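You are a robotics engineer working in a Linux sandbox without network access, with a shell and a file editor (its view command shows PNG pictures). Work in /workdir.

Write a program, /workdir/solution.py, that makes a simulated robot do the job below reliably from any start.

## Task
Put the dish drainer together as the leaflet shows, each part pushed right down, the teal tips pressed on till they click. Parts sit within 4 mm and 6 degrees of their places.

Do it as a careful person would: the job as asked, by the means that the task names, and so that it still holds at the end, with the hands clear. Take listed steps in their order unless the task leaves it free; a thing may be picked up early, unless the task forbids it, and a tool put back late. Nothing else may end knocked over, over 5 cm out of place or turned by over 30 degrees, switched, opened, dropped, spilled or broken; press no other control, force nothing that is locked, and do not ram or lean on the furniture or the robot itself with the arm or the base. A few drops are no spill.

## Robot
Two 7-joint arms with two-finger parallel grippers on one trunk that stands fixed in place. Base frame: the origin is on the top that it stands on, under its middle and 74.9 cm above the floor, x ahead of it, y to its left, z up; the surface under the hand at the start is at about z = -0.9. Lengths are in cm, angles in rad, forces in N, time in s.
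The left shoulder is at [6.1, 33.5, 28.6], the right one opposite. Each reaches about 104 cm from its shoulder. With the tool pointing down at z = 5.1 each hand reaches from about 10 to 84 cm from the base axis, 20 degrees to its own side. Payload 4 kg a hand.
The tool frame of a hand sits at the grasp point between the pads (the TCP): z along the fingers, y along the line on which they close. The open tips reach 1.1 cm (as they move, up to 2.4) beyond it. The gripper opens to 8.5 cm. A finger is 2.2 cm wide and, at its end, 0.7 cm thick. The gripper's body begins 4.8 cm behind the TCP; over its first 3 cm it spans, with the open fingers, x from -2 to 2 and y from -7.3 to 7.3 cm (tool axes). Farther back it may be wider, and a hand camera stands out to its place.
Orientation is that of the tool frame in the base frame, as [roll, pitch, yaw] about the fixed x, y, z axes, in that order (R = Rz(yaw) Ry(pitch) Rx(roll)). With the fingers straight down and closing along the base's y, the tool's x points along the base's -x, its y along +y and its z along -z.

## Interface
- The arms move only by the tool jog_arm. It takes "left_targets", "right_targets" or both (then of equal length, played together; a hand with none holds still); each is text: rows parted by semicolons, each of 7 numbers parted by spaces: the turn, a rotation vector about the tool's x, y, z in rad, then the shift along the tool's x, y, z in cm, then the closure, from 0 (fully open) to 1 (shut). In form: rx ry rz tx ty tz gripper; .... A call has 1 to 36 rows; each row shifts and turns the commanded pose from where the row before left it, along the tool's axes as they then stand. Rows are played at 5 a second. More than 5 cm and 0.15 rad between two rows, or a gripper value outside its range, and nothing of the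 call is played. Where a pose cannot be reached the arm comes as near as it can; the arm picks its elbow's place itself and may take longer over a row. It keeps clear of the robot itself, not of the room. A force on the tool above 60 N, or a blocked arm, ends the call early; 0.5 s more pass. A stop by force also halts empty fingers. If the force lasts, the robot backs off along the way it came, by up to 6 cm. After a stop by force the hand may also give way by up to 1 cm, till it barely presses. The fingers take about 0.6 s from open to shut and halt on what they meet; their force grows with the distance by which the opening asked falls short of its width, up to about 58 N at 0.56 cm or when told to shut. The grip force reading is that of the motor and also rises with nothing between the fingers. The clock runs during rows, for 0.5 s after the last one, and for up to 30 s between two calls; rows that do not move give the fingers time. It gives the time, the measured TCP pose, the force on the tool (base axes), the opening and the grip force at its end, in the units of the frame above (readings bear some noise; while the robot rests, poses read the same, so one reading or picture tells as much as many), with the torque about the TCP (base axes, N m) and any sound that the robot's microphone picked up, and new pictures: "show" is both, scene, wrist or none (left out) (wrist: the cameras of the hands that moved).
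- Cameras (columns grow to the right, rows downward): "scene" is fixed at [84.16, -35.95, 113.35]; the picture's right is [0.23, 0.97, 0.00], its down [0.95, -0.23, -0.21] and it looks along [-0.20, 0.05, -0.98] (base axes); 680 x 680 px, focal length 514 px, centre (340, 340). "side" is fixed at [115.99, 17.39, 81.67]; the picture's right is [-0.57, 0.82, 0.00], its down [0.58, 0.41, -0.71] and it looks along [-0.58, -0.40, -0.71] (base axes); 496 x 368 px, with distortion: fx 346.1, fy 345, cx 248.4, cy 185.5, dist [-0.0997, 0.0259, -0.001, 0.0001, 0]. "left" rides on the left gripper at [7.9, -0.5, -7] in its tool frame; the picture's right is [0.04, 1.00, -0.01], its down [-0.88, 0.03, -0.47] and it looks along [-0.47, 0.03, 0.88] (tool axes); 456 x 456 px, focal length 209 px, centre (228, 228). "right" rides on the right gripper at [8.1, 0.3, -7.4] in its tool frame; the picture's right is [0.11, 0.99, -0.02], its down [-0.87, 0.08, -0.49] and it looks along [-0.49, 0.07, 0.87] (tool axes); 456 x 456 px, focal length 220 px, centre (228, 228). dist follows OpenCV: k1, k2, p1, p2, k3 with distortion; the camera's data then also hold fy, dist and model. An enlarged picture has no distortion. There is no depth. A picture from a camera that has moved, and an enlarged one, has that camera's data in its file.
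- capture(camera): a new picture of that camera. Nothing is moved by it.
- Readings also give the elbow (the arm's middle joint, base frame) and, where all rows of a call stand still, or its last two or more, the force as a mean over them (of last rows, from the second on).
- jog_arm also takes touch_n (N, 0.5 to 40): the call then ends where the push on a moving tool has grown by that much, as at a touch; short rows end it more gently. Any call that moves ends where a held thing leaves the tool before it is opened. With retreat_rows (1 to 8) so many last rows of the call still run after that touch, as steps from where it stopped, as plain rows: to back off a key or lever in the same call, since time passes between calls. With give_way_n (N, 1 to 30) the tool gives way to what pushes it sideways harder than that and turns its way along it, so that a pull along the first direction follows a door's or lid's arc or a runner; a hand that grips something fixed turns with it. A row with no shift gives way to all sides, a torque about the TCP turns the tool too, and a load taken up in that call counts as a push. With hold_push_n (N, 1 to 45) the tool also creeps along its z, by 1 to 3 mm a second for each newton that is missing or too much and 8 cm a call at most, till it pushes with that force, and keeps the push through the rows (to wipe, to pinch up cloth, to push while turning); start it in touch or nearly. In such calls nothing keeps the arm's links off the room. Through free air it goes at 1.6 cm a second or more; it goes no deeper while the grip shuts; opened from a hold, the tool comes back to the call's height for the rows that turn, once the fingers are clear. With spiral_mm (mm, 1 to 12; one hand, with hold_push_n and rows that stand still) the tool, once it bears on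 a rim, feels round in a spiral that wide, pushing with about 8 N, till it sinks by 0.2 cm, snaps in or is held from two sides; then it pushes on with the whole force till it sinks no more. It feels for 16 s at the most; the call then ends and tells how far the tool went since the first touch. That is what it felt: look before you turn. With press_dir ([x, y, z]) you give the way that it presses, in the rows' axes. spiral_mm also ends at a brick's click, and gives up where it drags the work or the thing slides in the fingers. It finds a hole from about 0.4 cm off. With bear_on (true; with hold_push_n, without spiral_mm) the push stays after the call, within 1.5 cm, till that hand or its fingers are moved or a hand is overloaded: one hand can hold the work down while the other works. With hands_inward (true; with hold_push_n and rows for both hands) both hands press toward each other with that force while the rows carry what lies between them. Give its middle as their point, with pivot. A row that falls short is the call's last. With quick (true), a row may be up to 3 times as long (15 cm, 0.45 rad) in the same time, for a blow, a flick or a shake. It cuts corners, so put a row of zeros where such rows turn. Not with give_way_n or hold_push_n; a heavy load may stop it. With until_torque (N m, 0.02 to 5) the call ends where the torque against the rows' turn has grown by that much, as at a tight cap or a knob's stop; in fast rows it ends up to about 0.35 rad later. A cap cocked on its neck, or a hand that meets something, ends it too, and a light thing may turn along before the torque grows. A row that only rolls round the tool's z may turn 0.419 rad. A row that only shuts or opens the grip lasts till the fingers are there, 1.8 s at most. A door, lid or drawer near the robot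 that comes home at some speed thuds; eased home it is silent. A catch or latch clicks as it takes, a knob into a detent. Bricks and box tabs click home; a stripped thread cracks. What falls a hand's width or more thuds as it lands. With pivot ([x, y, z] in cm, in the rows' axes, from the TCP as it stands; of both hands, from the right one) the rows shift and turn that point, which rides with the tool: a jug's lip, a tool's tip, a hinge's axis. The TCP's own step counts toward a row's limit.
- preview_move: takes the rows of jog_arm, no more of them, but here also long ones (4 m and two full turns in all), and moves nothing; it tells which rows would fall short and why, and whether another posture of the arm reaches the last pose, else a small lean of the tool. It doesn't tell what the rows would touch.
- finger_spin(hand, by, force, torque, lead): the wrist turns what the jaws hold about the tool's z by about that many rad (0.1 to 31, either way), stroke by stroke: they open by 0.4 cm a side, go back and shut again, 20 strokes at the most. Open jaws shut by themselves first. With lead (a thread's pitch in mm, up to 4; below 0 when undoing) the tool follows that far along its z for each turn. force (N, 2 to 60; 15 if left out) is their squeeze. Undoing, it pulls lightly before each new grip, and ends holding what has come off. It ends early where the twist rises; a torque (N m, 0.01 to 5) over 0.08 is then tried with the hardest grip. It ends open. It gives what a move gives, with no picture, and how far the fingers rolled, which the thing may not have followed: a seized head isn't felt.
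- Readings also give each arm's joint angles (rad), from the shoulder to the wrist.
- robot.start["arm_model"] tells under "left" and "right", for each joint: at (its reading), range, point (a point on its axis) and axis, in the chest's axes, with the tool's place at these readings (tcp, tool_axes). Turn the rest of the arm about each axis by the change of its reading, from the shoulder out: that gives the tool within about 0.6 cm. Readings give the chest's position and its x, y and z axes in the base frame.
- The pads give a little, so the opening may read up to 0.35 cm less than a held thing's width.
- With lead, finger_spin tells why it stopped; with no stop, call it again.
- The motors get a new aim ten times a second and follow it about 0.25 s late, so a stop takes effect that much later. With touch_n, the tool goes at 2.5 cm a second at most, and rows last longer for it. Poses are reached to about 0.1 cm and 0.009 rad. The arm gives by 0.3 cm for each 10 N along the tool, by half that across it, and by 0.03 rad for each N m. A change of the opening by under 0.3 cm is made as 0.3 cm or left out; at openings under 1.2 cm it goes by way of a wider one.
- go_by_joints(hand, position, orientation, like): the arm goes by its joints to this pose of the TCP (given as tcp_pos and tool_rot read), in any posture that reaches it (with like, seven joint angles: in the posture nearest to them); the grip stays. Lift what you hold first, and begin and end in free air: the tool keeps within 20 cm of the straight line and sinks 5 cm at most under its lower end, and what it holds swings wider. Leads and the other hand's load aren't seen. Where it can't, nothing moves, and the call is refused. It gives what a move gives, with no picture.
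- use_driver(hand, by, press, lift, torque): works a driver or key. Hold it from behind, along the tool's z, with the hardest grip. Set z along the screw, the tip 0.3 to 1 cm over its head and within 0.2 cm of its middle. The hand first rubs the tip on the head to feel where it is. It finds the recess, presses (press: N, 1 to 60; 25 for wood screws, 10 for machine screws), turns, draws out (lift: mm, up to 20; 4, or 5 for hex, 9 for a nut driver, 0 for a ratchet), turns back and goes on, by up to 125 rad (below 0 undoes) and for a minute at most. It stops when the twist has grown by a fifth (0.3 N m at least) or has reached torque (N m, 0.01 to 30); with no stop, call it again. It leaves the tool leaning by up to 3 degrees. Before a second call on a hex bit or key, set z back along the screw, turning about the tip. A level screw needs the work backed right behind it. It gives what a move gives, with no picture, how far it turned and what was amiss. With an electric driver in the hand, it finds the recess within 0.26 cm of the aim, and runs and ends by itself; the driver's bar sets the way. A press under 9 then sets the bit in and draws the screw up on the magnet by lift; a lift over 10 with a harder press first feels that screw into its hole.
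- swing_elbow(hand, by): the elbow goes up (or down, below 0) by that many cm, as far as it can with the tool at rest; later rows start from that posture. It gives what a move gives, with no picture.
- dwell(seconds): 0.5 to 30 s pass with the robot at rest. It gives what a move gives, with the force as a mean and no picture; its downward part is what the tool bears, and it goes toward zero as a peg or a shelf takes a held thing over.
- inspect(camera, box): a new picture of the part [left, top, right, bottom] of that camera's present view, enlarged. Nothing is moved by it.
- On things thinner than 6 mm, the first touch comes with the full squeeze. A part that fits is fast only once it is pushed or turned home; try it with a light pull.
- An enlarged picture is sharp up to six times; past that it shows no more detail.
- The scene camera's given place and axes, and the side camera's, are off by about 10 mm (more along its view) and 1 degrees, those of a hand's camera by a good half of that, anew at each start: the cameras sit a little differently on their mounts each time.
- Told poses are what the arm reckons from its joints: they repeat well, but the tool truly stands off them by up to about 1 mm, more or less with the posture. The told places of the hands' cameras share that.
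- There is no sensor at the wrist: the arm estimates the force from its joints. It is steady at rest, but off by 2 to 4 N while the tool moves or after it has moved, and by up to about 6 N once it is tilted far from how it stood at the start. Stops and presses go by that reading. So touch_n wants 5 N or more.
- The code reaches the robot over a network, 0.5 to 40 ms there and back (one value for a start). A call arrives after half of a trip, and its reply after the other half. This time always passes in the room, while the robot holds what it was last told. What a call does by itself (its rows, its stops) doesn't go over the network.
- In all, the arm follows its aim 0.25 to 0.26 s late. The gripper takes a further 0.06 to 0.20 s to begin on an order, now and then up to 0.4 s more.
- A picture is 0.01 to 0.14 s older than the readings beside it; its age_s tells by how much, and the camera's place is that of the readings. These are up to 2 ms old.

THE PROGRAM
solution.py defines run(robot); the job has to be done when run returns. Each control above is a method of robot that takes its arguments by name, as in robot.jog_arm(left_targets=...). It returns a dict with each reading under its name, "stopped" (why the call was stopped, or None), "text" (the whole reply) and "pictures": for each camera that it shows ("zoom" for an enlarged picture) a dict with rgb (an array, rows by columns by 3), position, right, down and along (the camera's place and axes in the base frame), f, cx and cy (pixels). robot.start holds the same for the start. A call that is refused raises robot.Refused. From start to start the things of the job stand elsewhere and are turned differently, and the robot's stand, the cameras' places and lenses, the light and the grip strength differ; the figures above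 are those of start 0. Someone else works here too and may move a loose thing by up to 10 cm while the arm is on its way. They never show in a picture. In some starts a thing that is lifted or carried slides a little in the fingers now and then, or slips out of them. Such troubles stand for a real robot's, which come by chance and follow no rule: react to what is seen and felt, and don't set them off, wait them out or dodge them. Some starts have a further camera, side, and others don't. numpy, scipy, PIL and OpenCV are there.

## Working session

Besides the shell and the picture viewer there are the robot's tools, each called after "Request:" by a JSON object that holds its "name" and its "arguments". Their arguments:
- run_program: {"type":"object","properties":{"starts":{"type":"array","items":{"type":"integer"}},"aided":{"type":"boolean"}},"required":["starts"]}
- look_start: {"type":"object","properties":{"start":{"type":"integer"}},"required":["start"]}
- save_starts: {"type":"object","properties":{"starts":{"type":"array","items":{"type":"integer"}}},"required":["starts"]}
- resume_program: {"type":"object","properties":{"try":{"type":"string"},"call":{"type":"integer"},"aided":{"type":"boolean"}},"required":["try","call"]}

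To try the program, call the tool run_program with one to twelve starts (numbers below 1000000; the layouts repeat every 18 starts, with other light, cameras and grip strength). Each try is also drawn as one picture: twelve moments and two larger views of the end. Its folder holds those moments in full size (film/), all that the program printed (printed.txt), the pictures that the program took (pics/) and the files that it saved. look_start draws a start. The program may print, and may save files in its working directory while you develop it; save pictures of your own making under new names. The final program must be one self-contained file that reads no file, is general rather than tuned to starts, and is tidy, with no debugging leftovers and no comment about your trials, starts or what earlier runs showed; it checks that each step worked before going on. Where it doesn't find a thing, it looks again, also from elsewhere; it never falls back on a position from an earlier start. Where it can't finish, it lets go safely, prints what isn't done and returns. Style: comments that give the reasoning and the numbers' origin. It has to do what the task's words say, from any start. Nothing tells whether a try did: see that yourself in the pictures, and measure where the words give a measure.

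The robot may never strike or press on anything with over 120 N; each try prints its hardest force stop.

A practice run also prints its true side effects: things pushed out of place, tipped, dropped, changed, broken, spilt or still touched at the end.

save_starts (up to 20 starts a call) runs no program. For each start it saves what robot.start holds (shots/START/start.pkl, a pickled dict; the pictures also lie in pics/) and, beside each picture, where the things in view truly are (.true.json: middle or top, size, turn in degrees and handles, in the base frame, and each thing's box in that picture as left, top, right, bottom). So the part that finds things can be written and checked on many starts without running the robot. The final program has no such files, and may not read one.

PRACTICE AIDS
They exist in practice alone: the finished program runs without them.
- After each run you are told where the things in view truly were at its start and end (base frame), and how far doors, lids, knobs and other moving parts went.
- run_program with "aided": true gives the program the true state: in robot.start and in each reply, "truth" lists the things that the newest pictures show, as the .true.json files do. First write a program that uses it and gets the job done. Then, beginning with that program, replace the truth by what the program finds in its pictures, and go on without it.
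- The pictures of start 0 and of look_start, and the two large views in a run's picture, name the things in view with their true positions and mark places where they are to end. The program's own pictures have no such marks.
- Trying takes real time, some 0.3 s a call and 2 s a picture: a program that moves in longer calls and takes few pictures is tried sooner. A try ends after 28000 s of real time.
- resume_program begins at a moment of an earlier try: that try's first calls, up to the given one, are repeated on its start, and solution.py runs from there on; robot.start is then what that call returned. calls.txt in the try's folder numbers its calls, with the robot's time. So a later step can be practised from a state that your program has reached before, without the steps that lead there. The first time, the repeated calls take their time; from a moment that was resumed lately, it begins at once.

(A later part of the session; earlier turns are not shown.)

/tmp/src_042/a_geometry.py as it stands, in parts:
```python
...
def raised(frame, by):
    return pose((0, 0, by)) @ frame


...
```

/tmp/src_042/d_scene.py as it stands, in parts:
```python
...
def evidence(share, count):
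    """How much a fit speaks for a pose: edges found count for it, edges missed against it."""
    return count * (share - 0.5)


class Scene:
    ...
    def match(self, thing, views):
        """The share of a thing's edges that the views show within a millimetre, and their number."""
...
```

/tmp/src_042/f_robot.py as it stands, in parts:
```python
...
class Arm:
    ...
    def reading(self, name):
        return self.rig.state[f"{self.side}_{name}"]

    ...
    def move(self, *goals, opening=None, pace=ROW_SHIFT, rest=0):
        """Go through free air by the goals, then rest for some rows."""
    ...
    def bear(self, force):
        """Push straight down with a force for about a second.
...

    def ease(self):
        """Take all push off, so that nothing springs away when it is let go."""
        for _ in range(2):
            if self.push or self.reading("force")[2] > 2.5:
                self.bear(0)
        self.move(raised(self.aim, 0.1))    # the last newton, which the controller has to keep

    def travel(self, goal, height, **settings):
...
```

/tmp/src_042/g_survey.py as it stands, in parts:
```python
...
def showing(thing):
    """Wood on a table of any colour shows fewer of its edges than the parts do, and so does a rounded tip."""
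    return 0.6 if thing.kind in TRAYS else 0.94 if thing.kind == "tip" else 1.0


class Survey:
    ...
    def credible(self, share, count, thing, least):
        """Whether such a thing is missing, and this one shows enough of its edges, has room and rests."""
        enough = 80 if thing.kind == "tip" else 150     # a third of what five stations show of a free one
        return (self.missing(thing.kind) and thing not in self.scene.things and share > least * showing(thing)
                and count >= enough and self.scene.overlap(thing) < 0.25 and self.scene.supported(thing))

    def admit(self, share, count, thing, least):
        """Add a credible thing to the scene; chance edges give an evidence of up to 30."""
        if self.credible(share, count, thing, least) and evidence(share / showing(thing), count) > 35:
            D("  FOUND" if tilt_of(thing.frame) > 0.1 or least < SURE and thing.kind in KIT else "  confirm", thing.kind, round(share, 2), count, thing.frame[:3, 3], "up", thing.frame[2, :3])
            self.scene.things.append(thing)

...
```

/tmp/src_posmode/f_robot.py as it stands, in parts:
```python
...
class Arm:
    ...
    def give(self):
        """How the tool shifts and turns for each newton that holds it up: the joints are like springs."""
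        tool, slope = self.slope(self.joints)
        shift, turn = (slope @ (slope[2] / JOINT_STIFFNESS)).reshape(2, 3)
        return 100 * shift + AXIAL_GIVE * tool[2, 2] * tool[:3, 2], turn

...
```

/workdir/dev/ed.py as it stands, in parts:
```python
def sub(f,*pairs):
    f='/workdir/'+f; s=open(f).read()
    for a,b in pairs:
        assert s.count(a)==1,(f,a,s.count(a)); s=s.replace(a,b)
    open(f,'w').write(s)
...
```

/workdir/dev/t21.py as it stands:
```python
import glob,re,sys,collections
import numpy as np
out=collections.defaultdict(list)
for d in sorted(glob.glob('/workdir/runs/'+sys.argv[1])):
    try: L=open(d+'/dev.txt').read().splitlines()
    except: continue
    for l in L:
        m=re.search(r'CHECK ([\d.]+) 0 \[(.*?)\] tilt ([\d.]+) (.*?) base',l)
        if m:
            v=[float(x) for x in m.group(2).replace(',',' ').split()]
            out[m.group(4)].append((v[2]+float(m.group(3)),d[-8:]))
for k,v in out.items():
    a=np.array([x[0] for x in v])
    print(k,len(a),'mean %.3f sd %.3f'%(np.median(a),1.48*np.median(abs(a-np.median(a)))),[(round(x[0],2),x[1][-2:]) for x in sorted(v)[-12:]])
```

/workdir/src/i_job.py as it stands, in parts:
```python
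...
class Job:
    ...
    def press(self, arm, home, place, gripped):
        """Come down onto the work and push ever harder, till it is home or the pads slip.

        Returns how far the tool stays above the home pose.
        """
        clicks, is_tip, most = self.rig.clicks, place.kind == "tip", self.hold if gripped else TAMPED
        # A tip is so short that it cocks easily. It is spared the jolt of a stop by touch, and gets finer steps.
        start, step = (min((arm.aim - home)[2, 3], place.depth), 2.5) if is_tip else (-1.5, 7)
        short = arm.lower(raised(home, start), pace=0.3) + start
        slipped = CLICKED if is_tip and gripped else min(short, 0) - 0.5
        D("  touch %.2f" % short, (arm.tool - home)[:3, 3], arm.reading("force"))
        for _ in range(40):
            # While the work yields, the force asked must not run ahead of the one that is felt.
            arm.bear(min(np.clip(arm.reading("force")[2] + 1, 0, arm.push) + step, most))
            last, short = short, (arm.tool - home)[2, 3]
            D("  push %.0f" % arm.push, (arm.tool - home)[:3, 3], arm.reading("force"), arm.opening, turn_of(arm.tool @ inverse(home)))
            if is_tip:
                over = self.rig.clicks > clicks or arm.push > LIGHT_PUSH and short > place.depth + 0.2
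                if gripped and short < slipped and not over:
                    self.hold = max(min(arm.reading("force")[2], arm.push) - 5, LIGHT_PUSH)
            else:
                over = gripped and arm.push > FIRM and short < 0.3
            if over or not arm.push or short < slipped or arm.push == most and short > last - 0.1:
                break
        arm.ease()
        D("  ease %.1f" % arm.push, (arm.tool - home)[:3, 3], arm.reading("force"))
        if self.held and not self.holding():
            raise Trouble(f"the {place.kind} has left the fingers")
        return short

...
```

```bash
cd /workdir && ls runs/042_start64; cat src/b_models.py | head -120
```

```text
calls.txt
dev.txt
film
film.png
log.pkl
pics
printed.txt
solution.py


# --------------------------------------------------------------------------
# The kit and the hand. The measures were taken from enlarged pictures and are
# given for a base 30 cm long; the whole kit shares one scale, found at run time.
# Each thing's origin is in the middle of its foot, with z up.
# --------------------------------------------------------------------------

FLOOR = 1.4                                         # the base's inner floor, which all parts stand on
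HOOP_XS = [-12.8 + 2.8 * i for i in range(6)]       # its six pairs of hoop sockets
HOOP_Y, HOOP_SPAN, WIRE = 3.0, 4.0, 0.4             # their middle line, half span and the wire's radius
PEG_XS, PEG_Y = [-12.0 + 5.5 * i for i in range(4)], -6.6
SEAT_X, SEAT_Y = 10.0, 3.0                          # the frame that takes the holder
STAND = 5.53, -7.0                                  # the slot for the divider on its tray
HOLDER_FLOOR, PEG_SHOULDER, TRAY_FLOOR = 0.4, 8.5, 0.5
HEIGHT = {"low hoop": 6.9, "tall hoop": 10.4, "holder": 8.5, "divider": 10.55, "peg": 9.35, "tip": 1.8}

KIT = {"holder": 1, "tall hoop": 3, "low hoop": 3, "divider": 1, "peg": 4, "tip": 4}    # most telling first
TRAYS = ("hoop tray", "peg tray")
FLAT_KINDS = ("base", *TRAYS)
TEAL_KINDS = ("holder", "low hoop", "tip")
ROUND_KINDS = ("peg", "tip")


def _socket(x, y, foot, top, bore, outer, look):
    """A sleeve; its dark bore begins under a chamfer 1.2 mm deep."""
    return [rod((x, y, foot), (x, y, top), outer, look), rod((x, y, foot), (x, y, top - 0.12), bore, HOLE)]


def _walls(x, y, half_x, half_y, thick, foot, top, look):
    return [wall for s in (-1, 1) for wall in (
        box((x - half_x, y + s * half_y, foot), (x + half_x, y + s * (half_y - thick), top), look),
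        box((x + s * half_x, y - half_y + thick, foot), (x + s * (half_x - thick), y + half_y - thick, top), look))]


def _base():
    """A slab with a rim, the holder's frame, and the sockets for hoops and pegs."""
    solids = [box((-15, -10, 0), (15, 10, FLOOR), LIGHT)]
    solids += _walls(0, 0, 14.97, 9.97, 0.4, FLOOR, 1.87, LIGHT)
    solids += _walls(SEAT_X, SEAT_Y, 3.15, 4.85, 0.28, FLOOR, 2.56, LIGHT)
    for x, side in itertools.product(HOOP_XS, (-1, 1)):
        solids += _socket(x, HOOP_Y + side * HOOP_SPAN, FLOOR, 3.0, 0.42, 0.8, LIGHT)
    for x in PEG_XS:
        solids += _socket(x, PEG_Y, FLOOR, 3.2, 0.62, 1.0, LIGHT)
    return solids


def _tray():
    return [box((-10.4, -11.2, 0), (10.4, 11.2, TRAY_FLOOR), WOOD), *_walls(0, 0, 10.6, 11.37, 0.47, 0, 1.42, WOOD)]


def _hoop_tray():
    return _tray() + [solid for x in (-6.22, 0, 6.22) for y in (-9.32, -1.32, 1.32, 9.32)
                      for solid in _socket(x, y, TRAY_FLOOR, 2.2, 0.4, 0.8, WOOD)]


def _peg_tray():
    stand = _walls(*STAND, 3.05, 0.67, 0.42, TRAY_FLOOR, 2.35, WOOD)
    return _tray() + stand + [solid for y in (-7.5, -2.5, 2.5, 7.5)
                              for solid in _socket(-7.03, y, TRAY_FLOOR, 2.15, 0.62, 1.02, WOOD)]


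def _hoop(height, look):
    """A wire arch in the x-z plane, its bends made of four straight pieces each."""
    bend, angle = 1.6, np.linspace(0, np.pi / 2, 5)
    corner = np.c_[HOOP_SPAN - bend + bend * np.cos(angle), 0 * angle, height - WIRE - bend + bend * np.sin(angle)]
    line = np.r_[[[HOOP_SPAN, 0, 0]], corner, corner[::-1] * [-1, 1, 1], [[-HOOP_SPAN, 0, 0]]]
    return [rod(start, end, WIRE, look) for start, end in zip(line, line[1:])]


def _holder():
    """An open box, with a pair of ribs in each long wall to guide the divider."""
    ribs = [box((s * 2.52, t * 0.26, HOLDER_FLOOR), (s * 2.12, t * 0.53, 7.83), TEAL)
            for s in (-1, 1) for t in (-1, 1)]
    return (_walls(0, 0, 2.8, 4.5, 0.28, 0, HEIGHT["holder"], TEAL) + ribs
            + [box((-2.52, -4.22, 0), (2.52, 4.22, HOLDER_FLOOR), TEAL)])


SHAPES = {kind: Shape.of(solids) for kind, solids in {
    "base": _base(),
    "hoop tray": _hoop_tray(),
    "peg tray": _peg_tray(),
    "low hoop": _hoop(HEIGHT["low hoop"], TEAL),
    "tall hoop": _hoop(HEIGHT["tall hoop"], BLACK),
    "holder": _holder(),
    "divider": [box((-2.45, -0.2, 0), (2.45, 0.2, 8.2), BLACK),
                box((-1.37, -0.2, 8.2), (1.37, 0.2, HEIGHT["divider"]), BLACK)],
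    "peg": [rod((0, 0, 0), (0, 0, PEG_SHOULDER), 0.6, BLACK),
            rod((0, 0, PEG_SHOULDER), (0, 0, HEIGHT["peg"]), 0.39, BLACK)],
    "tip": [rod((0, 0, 0), (0, 0, 1.4), 0.85, TEAL), rod((0, 0, 0.85), (0, 0, 0.05), 0.45, HOLE),
            rod((0, 0, 1.4), (0, 0, HEIGHT["tip"]), 0.5, TEAL)],
    # The wide open finger tips in the tool frame: black rubber on a grey plate.
    "pads": [box((-1.1, s * inner, -2.64), (1.1, s * outer, 1.11), look)
             for s in (-1, 1) for inner, outer, look in ((4.265, 4.465, BLACK), (4.465, 5.0, LIGHT))],
}.items()}


def finger_reach(opening):
    """How far the finger tips stand beyond the TCP: they swing on links 5.75 cm long."""
    return np.sqrt(5.75 ** 2 - (opening / 2 - 0.57) ** 2) - 3.3


def hand_shape(opening, camera):
    """Gripper, cameras and wrist in the tool frame; camera is the hand camera's pose in it."""
    pad, tip = opening / 2, finger_reach(opening)
    swing = np.arcsin(3.7 / 5.75) - np.arcsin((pad - 0.57) / 5.75)
    knuckle = np.array([0, pad + 0.75, tip - 4.45])
    outer = knuckle + [0, 1.8, -0.65]
    crank = apply(pose((0, 3.06, -8.35), (swing, 0, 0)), [0, 3.15, -0.41])
    solids = []
    for s in (np.array([1, 1, 1]), np.array([1, -1, 1])):
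        solids += [box(s * [-1.1, pad, tip - 3.75], s * [1.1, pad + 0.8, tip], ROUGH),
                   box(s * [-0.8, pad + 0.5, tip - 4.4], s * [0.8, pad + 1.45, tip - 0.6], ROUGH),
                   rod(s * [0, 1.32, -7.75], s * (knuckle + [0, 0, 0.5]), 0.65, ROUGH, 1.95),
                   rod(s * knuckle, s * (outer + [0, 0.5, -0.2]), 0.65, ROUGH, 1.5),
                   rod(s * outer, s * (crank + 0.12 * (crank - outer)), 0.65, ROUGH, 1.6)]
    housing = apply(camera, [[0, 0, -0.2], [0, 0, -3.2]])
    return Shape.of(solids + [
        box((-1.6, -2.8, -8.5), (1.6, 2.8, -4.8), ROUGH),           # palm
        rod((0, 0, -8.3), (0, 0, -31), 3.9, ROUGH),                 # body and wrist
```

```bash
cd /workdir && awk '$1>=285 && $1<=344' runs/042_start64/dev.txt | grep -E "touch|push|ease|CHECK" | cut -c1-150; awk '$1>=335 && $1<=351' runs/042_start65/dev.txt | grep -E "touch|push|ease|CHECK" | cut -c1-150;  awk '$1>=205 && $1<=220' runs/042_start65/dev.txt | grep -E "touch|push|ease|CHECK" | cut -c1-150
```

```text
 287.2 #220    > jog_arm {'touch_n': 9.0} stopped in row 7 (right hand): touch; the  {}
 288.5 #221    > jog_arm {'touch_n': 9.0} stopped in row 4 (right hand): touch; the  {}
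 289.7 #222    > jog_arm {'touch_n': 9.0} stopped in row 3 (right hand): touch; the  {}
 289.7 #222   touch 0.79 [-0.031  0.033  0.788] [2.5, 0.8, 1.2]
 291.2 #223   push 7 [-0.021  0.033  0.798] [-1.3, 1.3, 6.3] 0.8 [ 0.004 -0.003 -0.003]
 292.7 #224   push 14 [-0.081 -0.197  0.418] [2.8, 1.6, 13.1] 0.8 [-0.001  0.004 -0.003]
 294.2 #225   push 21 [-0.201 -0.217  0.038] [1.6, 0.0, 20.6] 0.8 [-0.001  0.004 -0.004]
 296.5 #227   ease 0.0 [-0.021 -0.127  0.128] [3.4, 0.4, -3.4]
 302.8 #235   CHECK 0.96 0 [-0.018 -0.082  0.133] tilt 0.021 low hoop base [49.208 -2.973 -0.366]
 330.4 #256    > jog_arm {'touch_n': 9.0} stopped in row 11 (right hand): touch; the {}
 331.5 #257    > jog_arm {'touch_n': 9.0} stopped in row 3 (right hand): touch; the  {}
 331.5 #257   touch -0.01 [-0.005  0.075 -0.006] [1.4, -0.8, 2.6]
 333.0 #258   push 7 [-0.005  0.005 -0.006] [3.2, 0.5, 5.4] 0.8 [0.003 0.001 0.003]
 334.5 #259   push 13 [-0.005  0.005 -0.006] [2.9, -1.0, 14.1] 0.8 [0.001 0.001 0.003]
 336.2 #260   push 20 [ 0.015 -0.045  0.014] [3.4, -0.6, 19.5] 0.8 [-0.002 -0.001  0.003]
 338.4 #262   ease 0.0 [ 0.005 -0.025  0.144] [2.2, -1.2, -0.5]
 343.4 #270   CHECK 0.94 0 [0.022 0.016 0.171] tilt 0.002 tall hoop base [49.17  -2.977 -0.41 ]
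 337.4 #254    > jog_arm {'touch_n': 9.0} stopped in row 11 (right hand): touch; the {}
 338.6 #255    > jog_arm {'touch_n': 9.0} stopped in row 3 (right hand): touch; the  {}
 338.6 #255   touch -0.04 [ 0.015 -0.055 -0.036] [2.1, -1.5, 1.3]
 340.2 #256   push 7 [ 0.015 -0.065 -0.036] [2.2, -0.6, 7.0] 0.81 [-0.001  0.004  0.   ]
 341.7 #257   push 14 [ 0.015 -0.065 -0.036] [3.6, -0.8, 13.4] 0.81 [-0.001  0.002 -0.001]
 343.2 #258   push 21 [ 0.005 -0.055 -0.056] [0.1, -0.6, 20.1] 0.81 [-0.002  0.    -0.001]
 345.5 #260   ease 0.0 [-0.015 -0.075  0.074] [1.3, -1.5, -1.4]
 350.3 #268   CHECK 0.97 0 [-0.042  0.006  0.149] tilt 0.008 tall hoop base [56.102 -5.623 -0.568]
 205.2 #149   push 21 [ 0.056 -0.056 -0.043] [0.1, -0.5, 21.9] 0.81 [-0.002  0.001  0.003]
 207.4 #151   ease 0.0 [ 0.036 -0.066 -0.043] [0.6, -1.7, -0.2]
 212.6 #159   CHECK 0.98 0 [0.034 0.049 0.028] tilt 0.006 low hoop base [56.15  -5.614 -0.51 ]
```

```bash
cd /workdir && grep -n "def evidence" -A6 src/*.py | cut -c1-170; grep -H " FOUND " runs/0[2-4]*/dev.txt | sed 's/runs\///; s/\/dev.txt//' | awk '{$2="";print}' | cut -c1-130 | tail -70
```

```text
src/d_scene.py:16:def evidence(share, count):
src/d_scene.py-17-    """How much a fit speaks for a pose: edges found count for it, edges missed against it."""
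src/d_scene.py-18-    return count * (share - 0.5)
src/d_scene.py-19-
src/d_scene.py-20-
src/d_scene.py-21-class Scene:
src/d_scene.py-22-    """The things found so far, the kit's scale and the cameras' calibration."""
023_start38:  #470 FOUND peg 0.99 541 [49.264 22.427 -0.33 ] up [-0. 0.967 0.256]
023_start39:  #96 FOUND peg 0.95 346 [54.644 27.356 0.324] up [-0. -0. 1.]
023_start40:  #716 FOUND tip 0.82 212 [53.651 16.999 1.536] up [ 0. 0.753 -0.658]
023_start42:  #619 FOUND tip 0.9 200 [33.182 -1.464 2.082] up [-0. 1. -0.]
023_start42:  #680 FOUND tip 0.92 150 [ 31.834 -21.438 0.739] up [0. 1. 0.]
023_start43:  #651 FOUND divider 0.65 575 [ 30.321 -18.867 1.451] up [ 0.995 0.096 -0.027]
023_start43:1384.8  FOUND divider 0.51 710 [ 30.326 -19.852 -0.097] up [ 0. -0.02 1. ]
023_start43:1793.6  FOUND divider 0.54 305 [ 27.517 -29.859 1.335] up [-0.725 0.688 0.038]
023_start43:2213.2  FOUND divider 0.57 576 [ 12.308 -38.036 0.977] up [ 0.845 -0.533 -0.037]
023_start43:2536.6  FOUND divider 0.54 802 [ 30.138 -20.574 -0.034] up [-0.001 0.019 1. ]
023_start43:2952.4  FOUND divider 0.55 324 [ 31.275 -14.605 1.753] up [0.996 0.06 0.059]
023_start43:3763.3  FOUND divider 0.56 853 [ 26.448 -18.02 -0.027] up [0. 0.117 0.993]
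023_start43:4083.4  FOUND divider 0.62 157 [ 31.756 -23.942 -0.06 ] up [0. 0.01 1. ]
023_start43:4447.5  FOUND divider 0.54 738 [ 33.291 -10.658 6.634] up [-0.884 -0.186 -0.43 ]
023_start43:4883.0  FOUND divider 0.56 745 [ 27.406 -27.668 1.938] up [-0.903 0.429 0.016]
023_start46:1036.8  FOUND tip 0.88 181 [53.228 -3.743 1.892] up [-0. 1. -0.]
025_start40:  #202 FOUND tip 0.76 288 [52.529 43.438 0.376] up [-0. 1. 0.]
029_start43:  #160 FOUND divider 0.98 584 [ 20.756 -69.557 -0.458] up [ 0.001 -1. -0.001]
029_start43:1238.5  FOUND divider 0.66 606 [ 30.384 -17.951 1.825] up [0.994 0.112 0.009]
029_start43:1582.9  FOUND divider 0.74 155 [ 38.59 -32.03 0.696] up [ 0.835 -0.548 -0.047]
029_start43:1759.6  FOUND divider 0.68 430 [ 57.618 -50.427 -0.103] up [-0.013 0.152 0.988]
030_start40:1337.5  FOUND tip 0.61 111 [51.477 7.285 9.887] up [ 0. 0.582 -0.813]
030_start40:1780.9  FOUND tip 0.63 87 [60.08 4.268 9.573] up [ 0. 0.642 -0.767]
031_start43:1012.1  FOUND divider 0.56 756 [ 26.794 -13.497 1.834] up [-0.905 0.288 0.315]
031_start43:1357.6  FOUND divider 0.67 195 [ 32.185 -24.013 -0.194] up [0. 0.003 1. ]
031_start43:1727.4  FOUND divider 0.51 483 [ 29.47 -19.773 1.7 ] up [ 0.942 -0.33 -0.055]
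031_start43:2147.7  FOUND divider 0.6 524 [33.382 -4.041 1.018] up [ 0.988 -0.147 0.043]
031_start43:2479.9  FOUND divider 0.78 417 [39.923 -8.548 8.518] up [0.025 0.1 0.995]
031_start43:2926.7  FOUND peg 0.51 336 [ 24.48 -20.597 8.226] up [-0. 0. -1.]
031_start43:2973.9  FOUND divider 0.97 772 [ 41.549 -10.087 -0.409] up [ 0. -1. 0.]
031_start43:3304.6  FOUND peg 0.52 366 [ 24.172 -20.43 -0.003] up [0. 0.055 0.999]
031_start43:3650.9  FOUND peg 0.53 196 [ 49.289 -64.059 0.439] up [0. 1. 0.]
033_start48:  #703 FOUND tip 0.84 167 [ 58.35 -22.933 1.512] up [-0. 1. -0.]
033_start51:  #679 FOUND tip 0.87 202 [53.834 6.33 2.004] up [-0. 1. -0.]
033_start52:  #268 FOUND tall hoop 0.92 987 [44.465 3.341 2.997] up [ 0.004 0.941 -0.337]
033_start52:  #389 FOUND tall hoop 0.92 1210 [ 37.019 -24.519 0.013] up [ 0. 1. -0.]
033_start53:  #93 FOUND divider 0.81 582 [67.187 34.083 0.123] up [0.01 0.118 0.993]
033_start54:  #738 FOUND tip 1.0 234 [59.868 0.564 1.184] up [-0. 0.749 -0.662]
033_start56:  #566 FOUND peg 0.99 472 [57.867 0.053 -0.294] up [-0. 0.959 0.284]
042_start68:  #122 FOUND peg 0.75 154 [55.845 -8.527 -0.604] up [-0. 1. 0.006]
042_start68:  #330 FOUND tall hoop 0.97 1106 [ 52.925 -13.202 1.022] up [-0.009 -0.988 0.155]
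```

```bash
cd /workdir && grep -E "tray|SEARCH|FOUND|confirm|gone|missing|TROUBLE" runs/042_start68/dev.txt | cut -c1-130 | head -70
```

```text
 106.5 #71    tray hoop tray 0.7 518 [ 64.257 -23.621] 1.37
 106.5 #71   confirm hoop tray 0.7 518 [ 64.257 -23.621  -0.497] up [-0.  0.  1.]
 106.5 #71    tray hoop tray 0.79 279 [ 64.044 -23.773] 1.37
 106.5 #71    tray peg tray 0.45 407 [ 64.275 -23.632] -1.77
 106.5 #71    tray hoop tray 0.32 495 [ 56.736 -22.1  ] 1.37
 106.5 #71    tray peg tray 0.3 477 [54.303 37.671] 2.2
 106.5 #71    tray peg tray 0 0 [54.776  3.02 ] -3.13
 106.5 #71    tray peg tray 0 0 [55.764  0.154] -1.57
 106.5 #71    tray hoop tray 0.22 584 [54.334 37.506] 2.2
 128.7 #96 SEARCH [64.257, -23.621] 50 20
 128.7 #96    tray hoop tray 0.68 4947 [ 64.249 -23.633] 1.37
 128.7 #96   confirm hoop tray 0.68 4947 [ 64.249 -23.633  -0.496] up [0. 0. 1.]
 128.7 #96    tray peg tray 0.47 4499 [ 64.251 -23.633] 1.37
 128.7 #96    tray hoop tray 0.36 4807 [ 65.421 -17.807] -1.77
 128.7 #96    tray peg tray 0.18 4535 [ 63.454 -24.013] 2.94
 128.7 #96   confirm tall hoop 0.93 899 [ 69.628 -20.615  -0.023] up [-0. -0.  1.]
 128.7 #96   confirm tall hoop 0.89 1050 [ 61.649 -16.321  -0.024] up [0. 0. 1.]
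 128.7 #96   confirm tall hoop 0.94 887 [ 57.298 -27.641  -0.016] up [0. 0. 1.]
 128.7 #96   confirm low hoop 0.99 610 [ 60.015 -23.132  -0.017] up [-0.  0.  1.]
 128.7 #96   confirm low hoop 0.96 657 [ 68.779 -30.72   -0.024] up [ 0. -0.  1.]
 128.7 #96   confirm low hoop 0.97 616 [ 67.81  -25.334  -0.024] up [-0. -0.  1.]
 157.9 #122 SEARCH [55.14, 6.401] 70 20
 157.9 #122    tray peg tray 0 0 [54.703  2.926] 3.12
 157.9 #122    tray peg tray 0 0 [54.703  8.526] -3.13
 157.9 #122   FOUND peg 0.75 154 [55.845 -8.527 -0.604] up [-0.     1.     0.006]
 202.9 #147 SEARCH [53.872, 25.156] 90 20
 202.9 #147    tray peg tray 0.67 4221 [54.433 37.771] 2.2
 202.9 #147   confirm peg tray 0.67 4221 [54.433 37.771 -0.503] up [-0.  0.  1.]
 202.9 #147    tray peg tray 0.34 4699 [50.576 35.002] 2.19
 202.9 #147   confirm holder 0.94 1560 [50.187 39.44  -0.053] up [0. 0. 1.]
 202.9 #147   confirm peg 0.88 274 [64.166 36.547 -0.038] up [0. 0. 1.]
 202.9 #147   confirm peg 0.83 337 [52.078 29.91  -0.036] up [ 0. -0.  1.]
 202.9 #147   confirm peg 0.85 320 [61.86  33.608 -0.035] up [-0.  0.  1.]
 202.9 #147   confirm tip 0.99 184 [49.701 31.996 -0.041] up [-0.  0.  1.]
 202.9 #147   confirm tip 0.95 275 [60.018 42.011 -0.045] up [-0.  0.  1.]
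 202.9 #147   confirm tip 0.95 248 [55.087 34.669 -0.042] up [-0.  0.  1.]
 202.9 #147   confirm tip 0.98 256 [59.02  36.382 -0.044] up [-0.  0.  1.]
 202.9 #147   confirm divider 0.91 201 [56.762 45.971 -0.035] up [ 0.   -0.01  1.  ]
 420.0 #303 TROUBLE the right arm stopped in row 9 (right hand): the held thing left the tool; the commanded pose is now the measu
 440.9 #330 SEARCH [53.476, -8.752] 163 20
 440.9 #330   FOUND tall hoop 0.97 1106 [ 52.925 -13.202   1.022] up [-0.009 -0.988  0.155]
 440.9 #330   missing {}
 560.4 #375 TROUBLE a peg near the tall hoop has been moved
 575.4 #400 SEARCH [54.572, -8.585] 198 20
 575.4 #400   missing {}
 661.6 #448 SEARCH [37.657, -38.323] 221 20
 661.6 #448   missing {}
 978.5 #679 TROUBLE no peg was found that can be taken
1014.3 #705 SEARCH [55.921, -8.743] 320 20
1014.3 #705   gone? peg 0.46 329 [55.921 -8.743 -0.006]
1048.1 #731 SEARCH [55.025, 6.143] 340 20
1080.4 #757 SEARCH [64.264, -23.622] 360 20
1106.0 #782 SEARCH [80.0, -8.743] 380 20
1131.5 #808 SEARCH [68.921, 13.774] 400 20
1131.5 #808   confirm peg 0.88 300 [55.518 29.241 -0.043] up [-0.  0.  1.]
1131.5 #808   missing {}
```

```bash
cd /workdir && grep -hE " (confirm|FOUND) " runs/033*/dev.txt runs/042*/dev.txt runs/023*/dev.txt| grep -v tray | sed -E 's/.*(confirm|FOUND) //' | python3 -c "
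import sys,re,collections
d=collections.defaultdict(list)
for l in sys.stdin:
    m=re.match(r'([a-z ]+) ([\d.]+) (\d+)',l)
    k,s,c=m.group(1),float(m.group(2)),int(m.group(3))
    d[k].append(round(c*(s/(0.94 if k=='tip' else 1)-0.5)))
for k,v in d.items(): print(k,len(v),sorted(v)[:16])
"; cat dev/ed.py | head -30
```

```text
holder 31 [604, 665, 680, 686, 724, 728, 733, 741, 742, 747, 753, 754, 761, 763, 774, 778]
divider 41 [7, 12, 16, 19, 30, 32, 40, 45, 51, 82, 86, 117, 123, 129, 130, 131]
peg 124 [38, 69, 79, 79, 81, 81, 85, 86, 86, 88, 92, 93, 95, 97, 97, 99]
tip 129 [66, 72, 73, 77, 79, 79, 79, 79, 84, 85, 86, 87, 91, 91, 93, 93]
tall hoop 94 [113, 206, 254, 258, 314, 316, 319, 321, 326, 336, 339, 340, 343, 345, 348, 349]
low hoop 90 [186, 187, 189, 205, 210, 225, 230, 231, 242, 250, 252, 259, 261, 266, 268, 270]
def sub(f,*pairs):
    f='/workdir/'+f; s=open(f).read()
    for a,b in pairs:
        assert s.count(a)==1,(f,a,s.count(a)); s=s.replace(a,b)
    open(f,'w').write(s)
def between(f,a,b,new):
    f='/workdir/'+f; s=open(f).read(); assert s.count(a)==1,(a,s.count(a)); i=s.index(a); j=s.index(b,i+len(a)) if b else len(s)
    open(f,'w').write(s[:i]+new+s[j:])
```

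```bash
cd /workdir/dev && python3 - <<'EOF'
from ed import sub
sub('src/g_survey.py',
('''        """Add a credible thing to the scene; chance edges give an evidence of up to 30."""
        if self.credible(share, count, thing, least) and evidence(share / showing(thing), count) > 35:
''','''        """Add a credible thing to the scene, if there is more evidence for it than chance edges give."""
        by_chance = 55 if thing.kind in ("peg", "divider") else 35     # shadows look like plain dark parts
        if self.credible(share, count, thing, least) and evidence(share / showing(thing), count) > by_chance:
'''))
sub('src/f_robot.py',
('''    def ease(self):
        """Take all push off, so that nothing springs away when it is let go."""
        for _ in range(2):
            if self.push or self.reading("force")[2] > 2.5:
                self.bear(0)
        self.move(raised(self.aim, 0.1))    # the last newton, which the controller has to keep
''','''    def ease(self, keep):
        """Take the push off but for some newtons, so that nothing springs away when it is let go."""
        for _ in range(2):
            if self.push > keep or self.reading("force")[2] > keep + 2.5:
                self.bear(keep)
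        self.push = 0
        if not keep:
            self.move(raised(self.aim, 0.1))    # the last newton, which the controller has to keep
'''))
sub('src/i_job.py',
('''        arm.ease()
''','''        arm.ease(0 if is_tip else 5)    # with less, the force reading's error could draw a light fit up again
'''))
EOF
cd /workdir && cat dev/build.sh && cat src/0_about.py && bash dev/build.sh && python3 dev/lint.py; cat dev/resume.py | head -50
```

```text
#!/bin/bash
# build.sh [extra main]  -> solution.py with dev hooks ; build.sh final -> clean
cd /workdir
if [ "$1" = final ]; then cat src/[0a-z]_*.py | grep -v '^\s*D(' > solution.py
else cat src/[0a-z]_*.py $1 dev/hooks.py > solution.py; fi
python3 -c "import ast;ast.parse(open('solution.py').read())"
"""Put the dish drainer together as its leaflet shows: onto the base go three low hoops, three
tall hoops, the cutlery holder with its divider, four pegs, and a tip on each peg.

The sockets leave the parts less than a millimetre of play, and the cameras' told poses are off
by several. So the program rests on one measuring tool, a model of the kit fitted to the edges
in enlarged pictures from the hand cameras:

  Survey    finds the base, calibrates both cameras on it, and finds the parts, upright or fallen.
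  Planner   chooses the part, the arm and the grasp that suit both where a part is and where it goes.
  Job       has one arm work while the other watches. A held part and its place are measured in the
            same pictures; the part is pushed home, and counts only once it is seen to be there.

Whatever does not go as planned raises Trouble. The hands then lift clear, the table is searched
anew, and the work goes on from what is found.
"""

# resume.py RUN:CALL ... [extra.py] -> builds solution.py that can go on from any of these moments
from off import *
import zlib,base64,subprocess
S=[]; extra=''
for a in sys.argv[1:]:
    if a.endswith('.py'): extra+=open(a).read(); continue
    name,c=a.split(':'); r=Run(name); c=int(c); st=load(r.start)
    st['pictures']={k:dict(p,rgb=np.zeros_like(p['rgb'])) for k,p in st['pictures'].items() if k in('left','right')}
    m=next(m for m in r.meta if m['call']>c)
    S.append(dict(key=r.calls[c-1][2].get('left_tcp_pos') or next(x[2]['left_tcp_pos'] for x in r.calls[c-1::-1] if 'left_tcp_pos' in x[2]),start=st,mounts=m['mounts'],scale=m['scale'],things=m['things'],
        last=next(x[2] for x in r.calls[c-1::-1] if 'left_tcp_pos' in x[2])))
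open('/tmp/main.py','w').write('''
import zlib,base64,pickle
_S=pickle.loads(zlib.decompress(base64.b64decode(%r)))
class _Proxy:
    def __init__(s,r,start): s.r,s.start=r,start
    def __getattr__(s,n): return getattr(s.r,n)
def run(robot):
    now=robot.dwell(seconds=0.5)
    s=min(_S,key=lambda s:length(np.array(s['key'])-now['left_tcp_pos']))
    job=Job(_Proxy(robot,s['start'])); rig,sc=job.rig,job.scene; rig.state.update(now)
    for arm in rig.arms.values(): arm.aim=arm.tool; arm.asked_opening=min(arm.opening,WIDE)
    sc.mounts.update(s['mounts']); sc.scale=s['scale']; sc.things=[Thing(k,f) for k,f,h,p in s['things']]
    for pl in sc.places:
        if pl.on and not pl.on.part: continue
        for t,m in zip(sc.things,s['things']):
            if m[3] and t.kind==pl.kind and length((t.frame-pl.frame(sc))[:3,3])<1: t.place,pl.part=pl,t
    job.survey.begin=lambda: None; next(p for p in sc.places if not p.part).tried=True
    try: job.assemble()
    except Trouble as trouble: print(f"Giving up, as {trouble}.")
    finally: job.finish()
'''%base64.b64encode(zlib.compress(pickle.dumps(S)))+extra)
subprocess.run(['bash','/workdir/dev/build.sh','/tmp/main.py'])
```

Request:
{"name": "run_program", "arguments": {"starts": [70,71,72,73]}}

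```text
start 70: the program ran to its end; ended at 911 s after 738 calls; force stops 0; side effects: none; picture: runs/043_start70/film.png
truly, at the start (base frame, cm): drainer base middle [44.9, 13.6, 1.1], turned 114.0 degrees; tall black hoop middle [62.6, -19.5, 5.0], turned 180.0 degrees; tall black hoop middle [72.0, -13.6, 5.0], turned -5.0 degrees; tall black hoop middle [64.5, -5.2, 5.0], turned -54.0 degrees; low teal hoop middle [68.7, -8.5, 3.4], turned -178.0 degrees; low teal hoop middle [59.8, -15.8, 3.4], turned -32.0 degrees; low teal hoop middle [55.9, -11.7, 3.4], turned 108.0 degrees; black peg middle [44.0, 42.4, 4.5], turned -155.0 degrees; black peg middle [40.5, 38.4, 4.5], turned 10.0 degrees; black peg middle [37.5, 34.7, 4.5], turned -127.0 degrees; black peg middle [33.0, 32.2, 4.5], turned 51.0 degrees; cutlery holder middle [28.3, 45.1, 4.1], turned -62.0 degrees; black divider middle [37.2, 51.9, 5.1], turned 130.0 degrees; teal tip middle [44.7, 46.0, 0.9], turned -118.0 degrees; teal tip middle [40.1, 42.4, 0.9], turned -32.0 degrees; teal tip middle [34.4, 42.1, 0.9], turned 151.0 degrees
truly, at the end (base frame, cm): drainer base middle [44.7, 13.5, 1.1], turned 113.0 degrees; tall black hoop middle [45.9, 3.7, 5.9], turned 114.0 degrees; tall black hoop middle [47.0, 1.3, 6.0], turned -66.0 degrees; tall black hoop middle [45.0, 6.2, 6.0], turned -66.0 degrees; low teal hoop middle [42.7, 11.0, 4.2], turned 114.0 degrees; low teal hoop middle [43.8, 8.5, 4.3], turned -67.0 degrees; low teal hoop middle [41.7, 13.4, 4.2], turned 114.0 degrees; black peg middle [55.0, 5.6, 5.3], turned 154.0 degrees; black peg middle [48.8, 19.8, 5.3], turned -27.0 degrees; black peg middle [50.8, 15.1, 5.3], turned -149.0 degrees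; black peg middle [52.9, 10.3, 5.3], turned 29.0 degrees; cutlery holder middle [38.3, 21.0, 4.9], turned -67.0 degrees; black divider middle [38.3, 21.0, 6.3], turned 114.0 degrees; teal tip middle [52.9, 10.2, 9.8], turned -139.0 degrees; teal tip middle [55.0, 5.6, 9.8], turned 13.0 degrees; teal tip middle [50.8, 15.1, 9.8], turned -156.0 degrees
The dish drainer is put together.

start 71: the program ran to its end; ended at 924 s after 721 calls; force stops 0; side effects: none; picture: runs/043_start71/film.png
truly, at the start (base frame, cm): drainer base middle [53.6, -4.7, 1.2], turned 94.0 degrees; tall black hoop middle [69.0, -39.5, 5.4], turned -54.0 degrees; tall black hoop middle [55.9, -37.9, 5.4], turned 141.0 degrees; tall black hoop middle [54.7, -32.2, 5.4], turned 151.0 degrees; low teal hoop middle [58.8, -42.5, 3.6], turned -81.0 degrees; low teal hoop middle [65.0, -34.5, 3.6], turned -43.0 degrees; low teal hoop middle [65.5, -29.2, 3.6], turned -79.0 degrees; black peg middle [70.2, 22.0, 4.9], turned 157.0 degrees; black peg middle [67.5, 23.7, 4.9], turned 29.0 degrees; black peg middle [62.8, 19.8, 4.9], turned 42.0 degrees; black peg middle [55.2, 17.9, 4.9], turned -11.0 degrees; cutlery holder middle [57.0, 32.7, 4.4], turned -75.0 degrees; black divider middle [68.5, 35.1, 5.5], turned 107.0 degrees; teal tip middle [70.4, 29.6, 1.0], turned 10.0 degrees; teal tip middle [63.6, 25.8, 1.0], turned 115.0 degrees; teal tip middle [59.2, 26.7, 1.0], turned 97.0 degrees
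truly, at the end (base frame, cm): drainer base middle [53.6, -4.7, 1.2], turned 94.0 degrees; tall black hoop middle [51.3, -18.0, 6.4], turned -87.0 degrees; tall black hoop middle [51.2, -15.1, 6.4], turned 94.0 degrees; tall black hoop middle [51.0, -12.2, 6.4], turned 94.0 degrees; low teal hoop middle [50.8, -9.4, 4.6], turned -86.0 degrees; low teal hoop middle [50.4, -3.6, 4.6], turned -86.0 degrees; low teal hoop middle [50.6, -6.5, 4.6], turned -86.0 degrees; black peg middle [60.1, 0.3, 5.8], turned 145.0 degrees; black peg middle [60.4, -5.2, 5.8], turned 2.0 degrees; black peg middle [60.8, -10.9, 5.8], turned 17.0 degrees; black peg middle [61.1, -16.5, 5.8], turned -37.0 degrees; cutlery holder middle [49.9, 5.4, 5.3], turned -86.0 degrees; black divider middle [49.9, 5.4, 6.8], turned 93.0 degrees; teal tip middle [60.1, 0.3, 10.6], turned 88.0 degrees; teal tip middle [60.4, -5.2, 10.6], turned 163.0 degrees; teal tip middle [60.8, -10.9, 10.6], turned 117.0 degrees
The dish drainer is put together.

start 72: the program ran to its end; ended at 977 s after 755 calls; force stops 0; side effects: none; picture: runs/043_start72/film.png
truly, at the start (base frame, cm): drainer base middle [53.0, -26.4, 0.7], turned 82.0 degrees; tall black hoop middle [43.4, -63.4, 5.0], turned -64.0 degrees; tall black hoop middle [56.0, -59.5, 5.0], turned 16.0 degrees; tall black hoop middle [46.3, -51.5, 5.0], turned -157.0 degrees; low teal hoop middle [50.5, -66.2, 3.2], turned -94.0 degrees; low teal hoop middle [44.0, -56.4, 3.2], turned -106.0 degrees; low teal hoop middle [55.7, -52.1, 3.2], turned -103.0 degrees; black peg middle [72.2, -4.5, 4.5], turned 10.0 degrees; black peg middle [67.6, -1.9, 4.5], turned 67.0 degrees; black peg middle [62.6, -1.7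, 4.5], turned -170.0 degrees; black peg middle [54.8, -4.5, 4.5], turned 169.0 degrees; cutlery holder middle [62.6, 7.9, 4.0], turned -83.0 degrees; black divider middle [73.5, 8.4, 5.1], turned 83.0 degrees; teal tip middle [71.3, -0.9, 0.5], turned 178.0 degrees; teal tip middle [66.7, 1.7, 0.5], turned 162.0 degrees; teal tip middle [63.0, 2.8, 0.5], turned 111.0 degrees
truly, at the end (base frame, cm): drainer base middle [52.9, -26.4, 0.7], turned 82.0 degrees; tall black hoop middle [48.0, -39.2, 6.0], turned -98.0 degrees; tall black hoop middle [48.5, -36.2, 6.0], turned 82.0 degrees; tall black hoop middle [48.8, -33.4, 6.0], turned -98.0 degrees; low teal hoop middle [50.0, -24.8, 4.2], turned -98.0 degrees; low teal hoop middle [49.6, -27.7, 4.2], turned -98.0 degrees; low teal hoop middle [49.2, -30.5, 4.2], turned -98.0 degrees; black peg middle [60.4, -22.7, 5.4], turned -13.0 degrees; black peg middle [59.6, -28.4, 5.4], turned 45.0 degrees; black peg middle [58.8, -34.0, 5.4], turned 153.0 degrees; black peg middle [58.0, -39.7, 5.4], turned 131.0 degrees; cutlery holder middle [51.3, -15.8, 4.9], turned -98.0 degrees; black divider middle [51.3, -15.8, 6.4], turned 83.0 degrees; teal tip middle [59.7, -28.4, 10.3], turned 65.0 degrees; teal tip middle [60.4, -22.7, 10.3], turned 79.0 degrees; teal tip middle [58.8, -34.0, 10.3], turned 43.0 degrees
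The dish drainer is put together.

start 73: the program ran to its end; ended at 1040 s after 805 calls; force stops 0; side effects: none; picture: runs/043_start73/film.png
truly, at the start (base frame, cm): drainer base middle [49.9, -9.2, 0.7], turned 84.0 degrees; tall black hoop middle [54.6, -39.3, 4.9], turned -125.0 degrees; tall black hoop middle [65.3, -39.1, 4.9], turned 68.0 degrees; tall black hoop middle [56.3, -34.5, 4.9], turned 74.0 degrees; low teal hoop middle [68.8, -44.8, 3.1], turned -123.0 degrees; low teal hoop middle [57.5, -46.2, 3.1], turned -112.0 degrees; low teal hoop middle [65.9, -33.7, 3.1], turned -96.0 degrees; black peg middle [62.2, 26.1, 4.3], turned 38.0 degrees; black peg middle [59.1, 24.2, 4.3], turned 67.0 degrees; black peg middle [55.7, 21.4, 4.3], turned 22.0 degrees; black peg middle [51.6, 18.9, 4.3], turned -37.0 degrees; cutlery holder middle [48.4, 30.1, 3.9], turned -58.0 degrees; black divider middle [56.9, 34.9, 4.9], turned 124.0 degrees; teal tip middle [60.3, 30.9, 0.5], turned -141.0 degrees; teal tip middle [56.2, 27.2, 0.5], turned -85.0 degrees; teal tip middle [53.7, 25.2, 0.5], turned 19.0 degrees
truly, at the end (base frame, cm): drainer base middle [49.6, -9.3, 0.7], turned 84.0 degrees; tall black hoop middle [45.4, -21.7, 5.9], turned -96.0 degrees; tall black hoop middle [45.5, -18.9, 5.8], turned 84.0 degrees; tall black hoop middle [45.9, -16.2, 5.8], turned 84.0 degrees; low teal hoop middle [46.8, -7.8, 4.1], turned -96.0 degrees; low teal hoop middle [46.4, -10.6, 4.0], turned -96.0 degrees; low teal hoop middle [46.1, -13.4, 4.0], turned -96.0 degrees; black peg middle [56.0, -11.0, 5.2], turned 3.0 degrees; black peg middle [56.6, -5.6, 5.2], turned 45.0 degrees; black peg middle [54.8, -22.0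, 5.3], turned -14.0 degrees; black peg middle [55.5, -16.5, 5.2], turned -72.0 degrees; cutlery holder middle [47.6, 1.0, 4.8], turned -96.0 degrees; black divider middle [47.6, 1.0, 6.2], turned -96.0 degrees; teal tip middle [56.0, -11.0, 9.9], turned -72.0 degrees; teal tip middle [55.5, -16.5, 9.9], turned -16.0 degrees; teal tip middle [56.6, -5.6, 9.9], turned 87.0 degrees
Trying anew, as the divider is no longer where it was.
The dish drainer is put together.
```

```bash
cd /workdir/dev; python3 t21.py '043*'; N=9 python3 sum.py '043*' | cut -c1-200 | head -40; grep -h " ease " ../runs/043_start70/dev.txt | cut -c1-90 | head -14
```

```text
low hoop 26 mean 0.017 sd 0.023 [(0.02, '70'), (0.02, '72'), (0.02, '72'), (0.02, '72'), (0.03, '72'), (0.04, '73'), (0.13, '70'), (0.13, '73'), (0.15, '73'), (0.2, '70'), (0.2, '73'), (0.22, '73')]
tall hoop 24 mean 0.025 sd 0.046 [(0.03, '71'), (0.03, '71'), (0.04, '73'), (0.04, '72'), (0.06, '73'), (0.07, '70'), (0.09, '73'), (0.1, '70'), (0.13, '73'), (0.16, '73'), (0.18, '70'), (0.19, '70')]
holder 8 mean -0.048 sd 0.022 [(-0.09, '72'), (-0.07, '70'), (-0.06, '71'), (-0.05, '70'), (-0.05, '71'), (-0.04, '73'), (-0.03, '73'), (-0.02, '72')]
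divider 8 mean 0.061 sd 0.025 [(0.02, '73'), (0.04, '71'), (0.06, '70'), (0.06, '73'), (0.07, '71'), (0.08, '72'), (0.08, '72'), (0.2, '70')]
peg 16 mean -0.038 sd 0.027 [(-0.05, '73'), (-0.05, '70'), (-0.05, '70'), (-0.05, '73'), (-0.03, '73'), (-0.03, '71'), (-0.02, '72'), (-0.02, '70'), (0.0, '73'), (0.01, '72'), (0.01, '72'), (0.02, '72')]
tip 32 mean -0.005 sd 0.063 [(0.03, '70'), (0.03, '72'), (0.03, '71'), (0.03, '72'), (0.04, '72'), (0.04, '73'), (0.04, '73'), (0.05, '72'), (0.06, '73'), (0.07, '72'), (0.11, '72'), (0.14, '73')]
043_start70 plans 16 pre (0.89, '7') sight (0.82, '6') F {'0': 26, '1': 25, '2': 31, '3': 31, '4': 24, '5': 22, '6': 26, '7': 21, '8': 27, '9': 26, '10': 25, '11': 21, '14': 30, '15': 22} check>=0.74 
     442.1 #356 SLID ((0.85), 269) 110.94 125.5 (6)
043_start71 plans 16 pre (0.71, '8') sight (0.81, '6') F {'1': 21, '2': 21, '3': 21, '4': 21, '5': 21, '6': 22, '8': 21, '9': 21, '10': 21, '11': 21} check>=0.71 lat<=0.11 z -0.11..0.06 tilt<=0.010 | 
043_start72 plans 16 pre (0.87, '3') sight (0.79, '6') F {'0': 21, '1': 26, '2': 21, '3': 24, '4': 24, '5': 21, '7': 23, '8': 21, '9': 21, '12': 22, '13': 28, '14': 22, '15': 24} check>=0.70 lat<=0.26
     451.8 #358 SLID ((0.77), 309) 102.95 122.00 (6)
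     564.1 #435 BASE refound 0.72 [ 0.20 -0.01 0.04] 0.00 (8)
     570.3 #440 SLID ((0.90), 126) 60.3 63.0 (8)
     572.4 #443 SLID ((0.82), 139) 55.44 61.99 (8)
     589.9 #456 BASE refound 0.69 [ 0.12 -0.04 0.10] -0.00 (8)
     612.6 #473 BASE refound 0.72 [ 0.06 -0.02 0.08] -0.00 (9)
     636.0 #491 BASE refound 0.70 [-0.06 -0.00 0.04] -0.00 (9)
     767.0 #602 BASE refound 0.72 [-0.06 0.00 0.03 ] 0.00 (12)
     819.7 #644 BASE refound 0.71 [ 0.00 0.04 -0.00] 0.00 (13)
043_start73 plans 17 pre (0.49, '7') sight (0.73, '6') F {'0': 24, '1': 44, '2': 21, '3': 23, '4': 25, '5': 27, '6': 21, '7': 24, '8': 21, '9': 21, '10': 21, '11': 21, '12': 22, '13': 25, '14': 29, '1
     247.7 #193 === TAMP 1 low hoop right (1)
     473.5 #378 SLID ((0.72), 302) 87.1 91.0 (6)
     498.8 #396 TROUBLE the divider is no longer where it was (7)
     549.4 #439 SLID ((1.0), 175) 99.25 107.5 (7)
     552.5 #442 SLID ((1.0), 192) 108.6 115.0 (7)
 202.1 #152   ease 0.0 [-0.014  0.116  0.007] [-0.5, -1.3, 3.9]
 243.0 #187   ease 0.0 [-0.066  0.043 -0.022] [-1.5, -1.9, 4.5]
 285.4 #223   ease 0.0 [ 0.056 -0.072  0.166] [-0.2, -2.4, 5.3]
 326.8 #260   ease 0.0 [ 0.357 -0.112  0.012] [3.0, -0.4, 6.0]
 366.0 #295   ease 0.0 [-0.019 -0.012 -0.011] [-2.8, -2.0, 5.3]
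 405.3 #329   ease 0.0 [0.055 0.07  0.013] [1.0, -0.4, 5.0]
 462.5 #367   ease 0.0 [-0.073  0.069 -0.064] [2.7, -2.2, 4.2]
 502.8 #401   ease 0.0 [-0.015  0.03   0.112] [2.6, -0.6, 5.4]
 549.0 #437   ease 0.0 [0.019 0.046 0.015] [-2.4, -1.2, 5.5]
 588.0 #473   ease 0.0 [0.039 0.027 0.05 ] [-0.1, -0.5, 5.1]
 624.8 #508   ease 0.0 [-0.023 -0.021  0.033] [0.3, 0.5, 6.3]
 662.2 #544   ease 0.0 [-0.084  0.045  0.001] [0.6, 0.5, 5.6]
 706.3 #583   ease 0.0 [0.023 0.127 0.033] [-0.4, -0.7, -2.3]
 749.3 #620   ease 0.0 [-0.011 -0.035  0.017] [-1.1, -0.5, -1.8]
```

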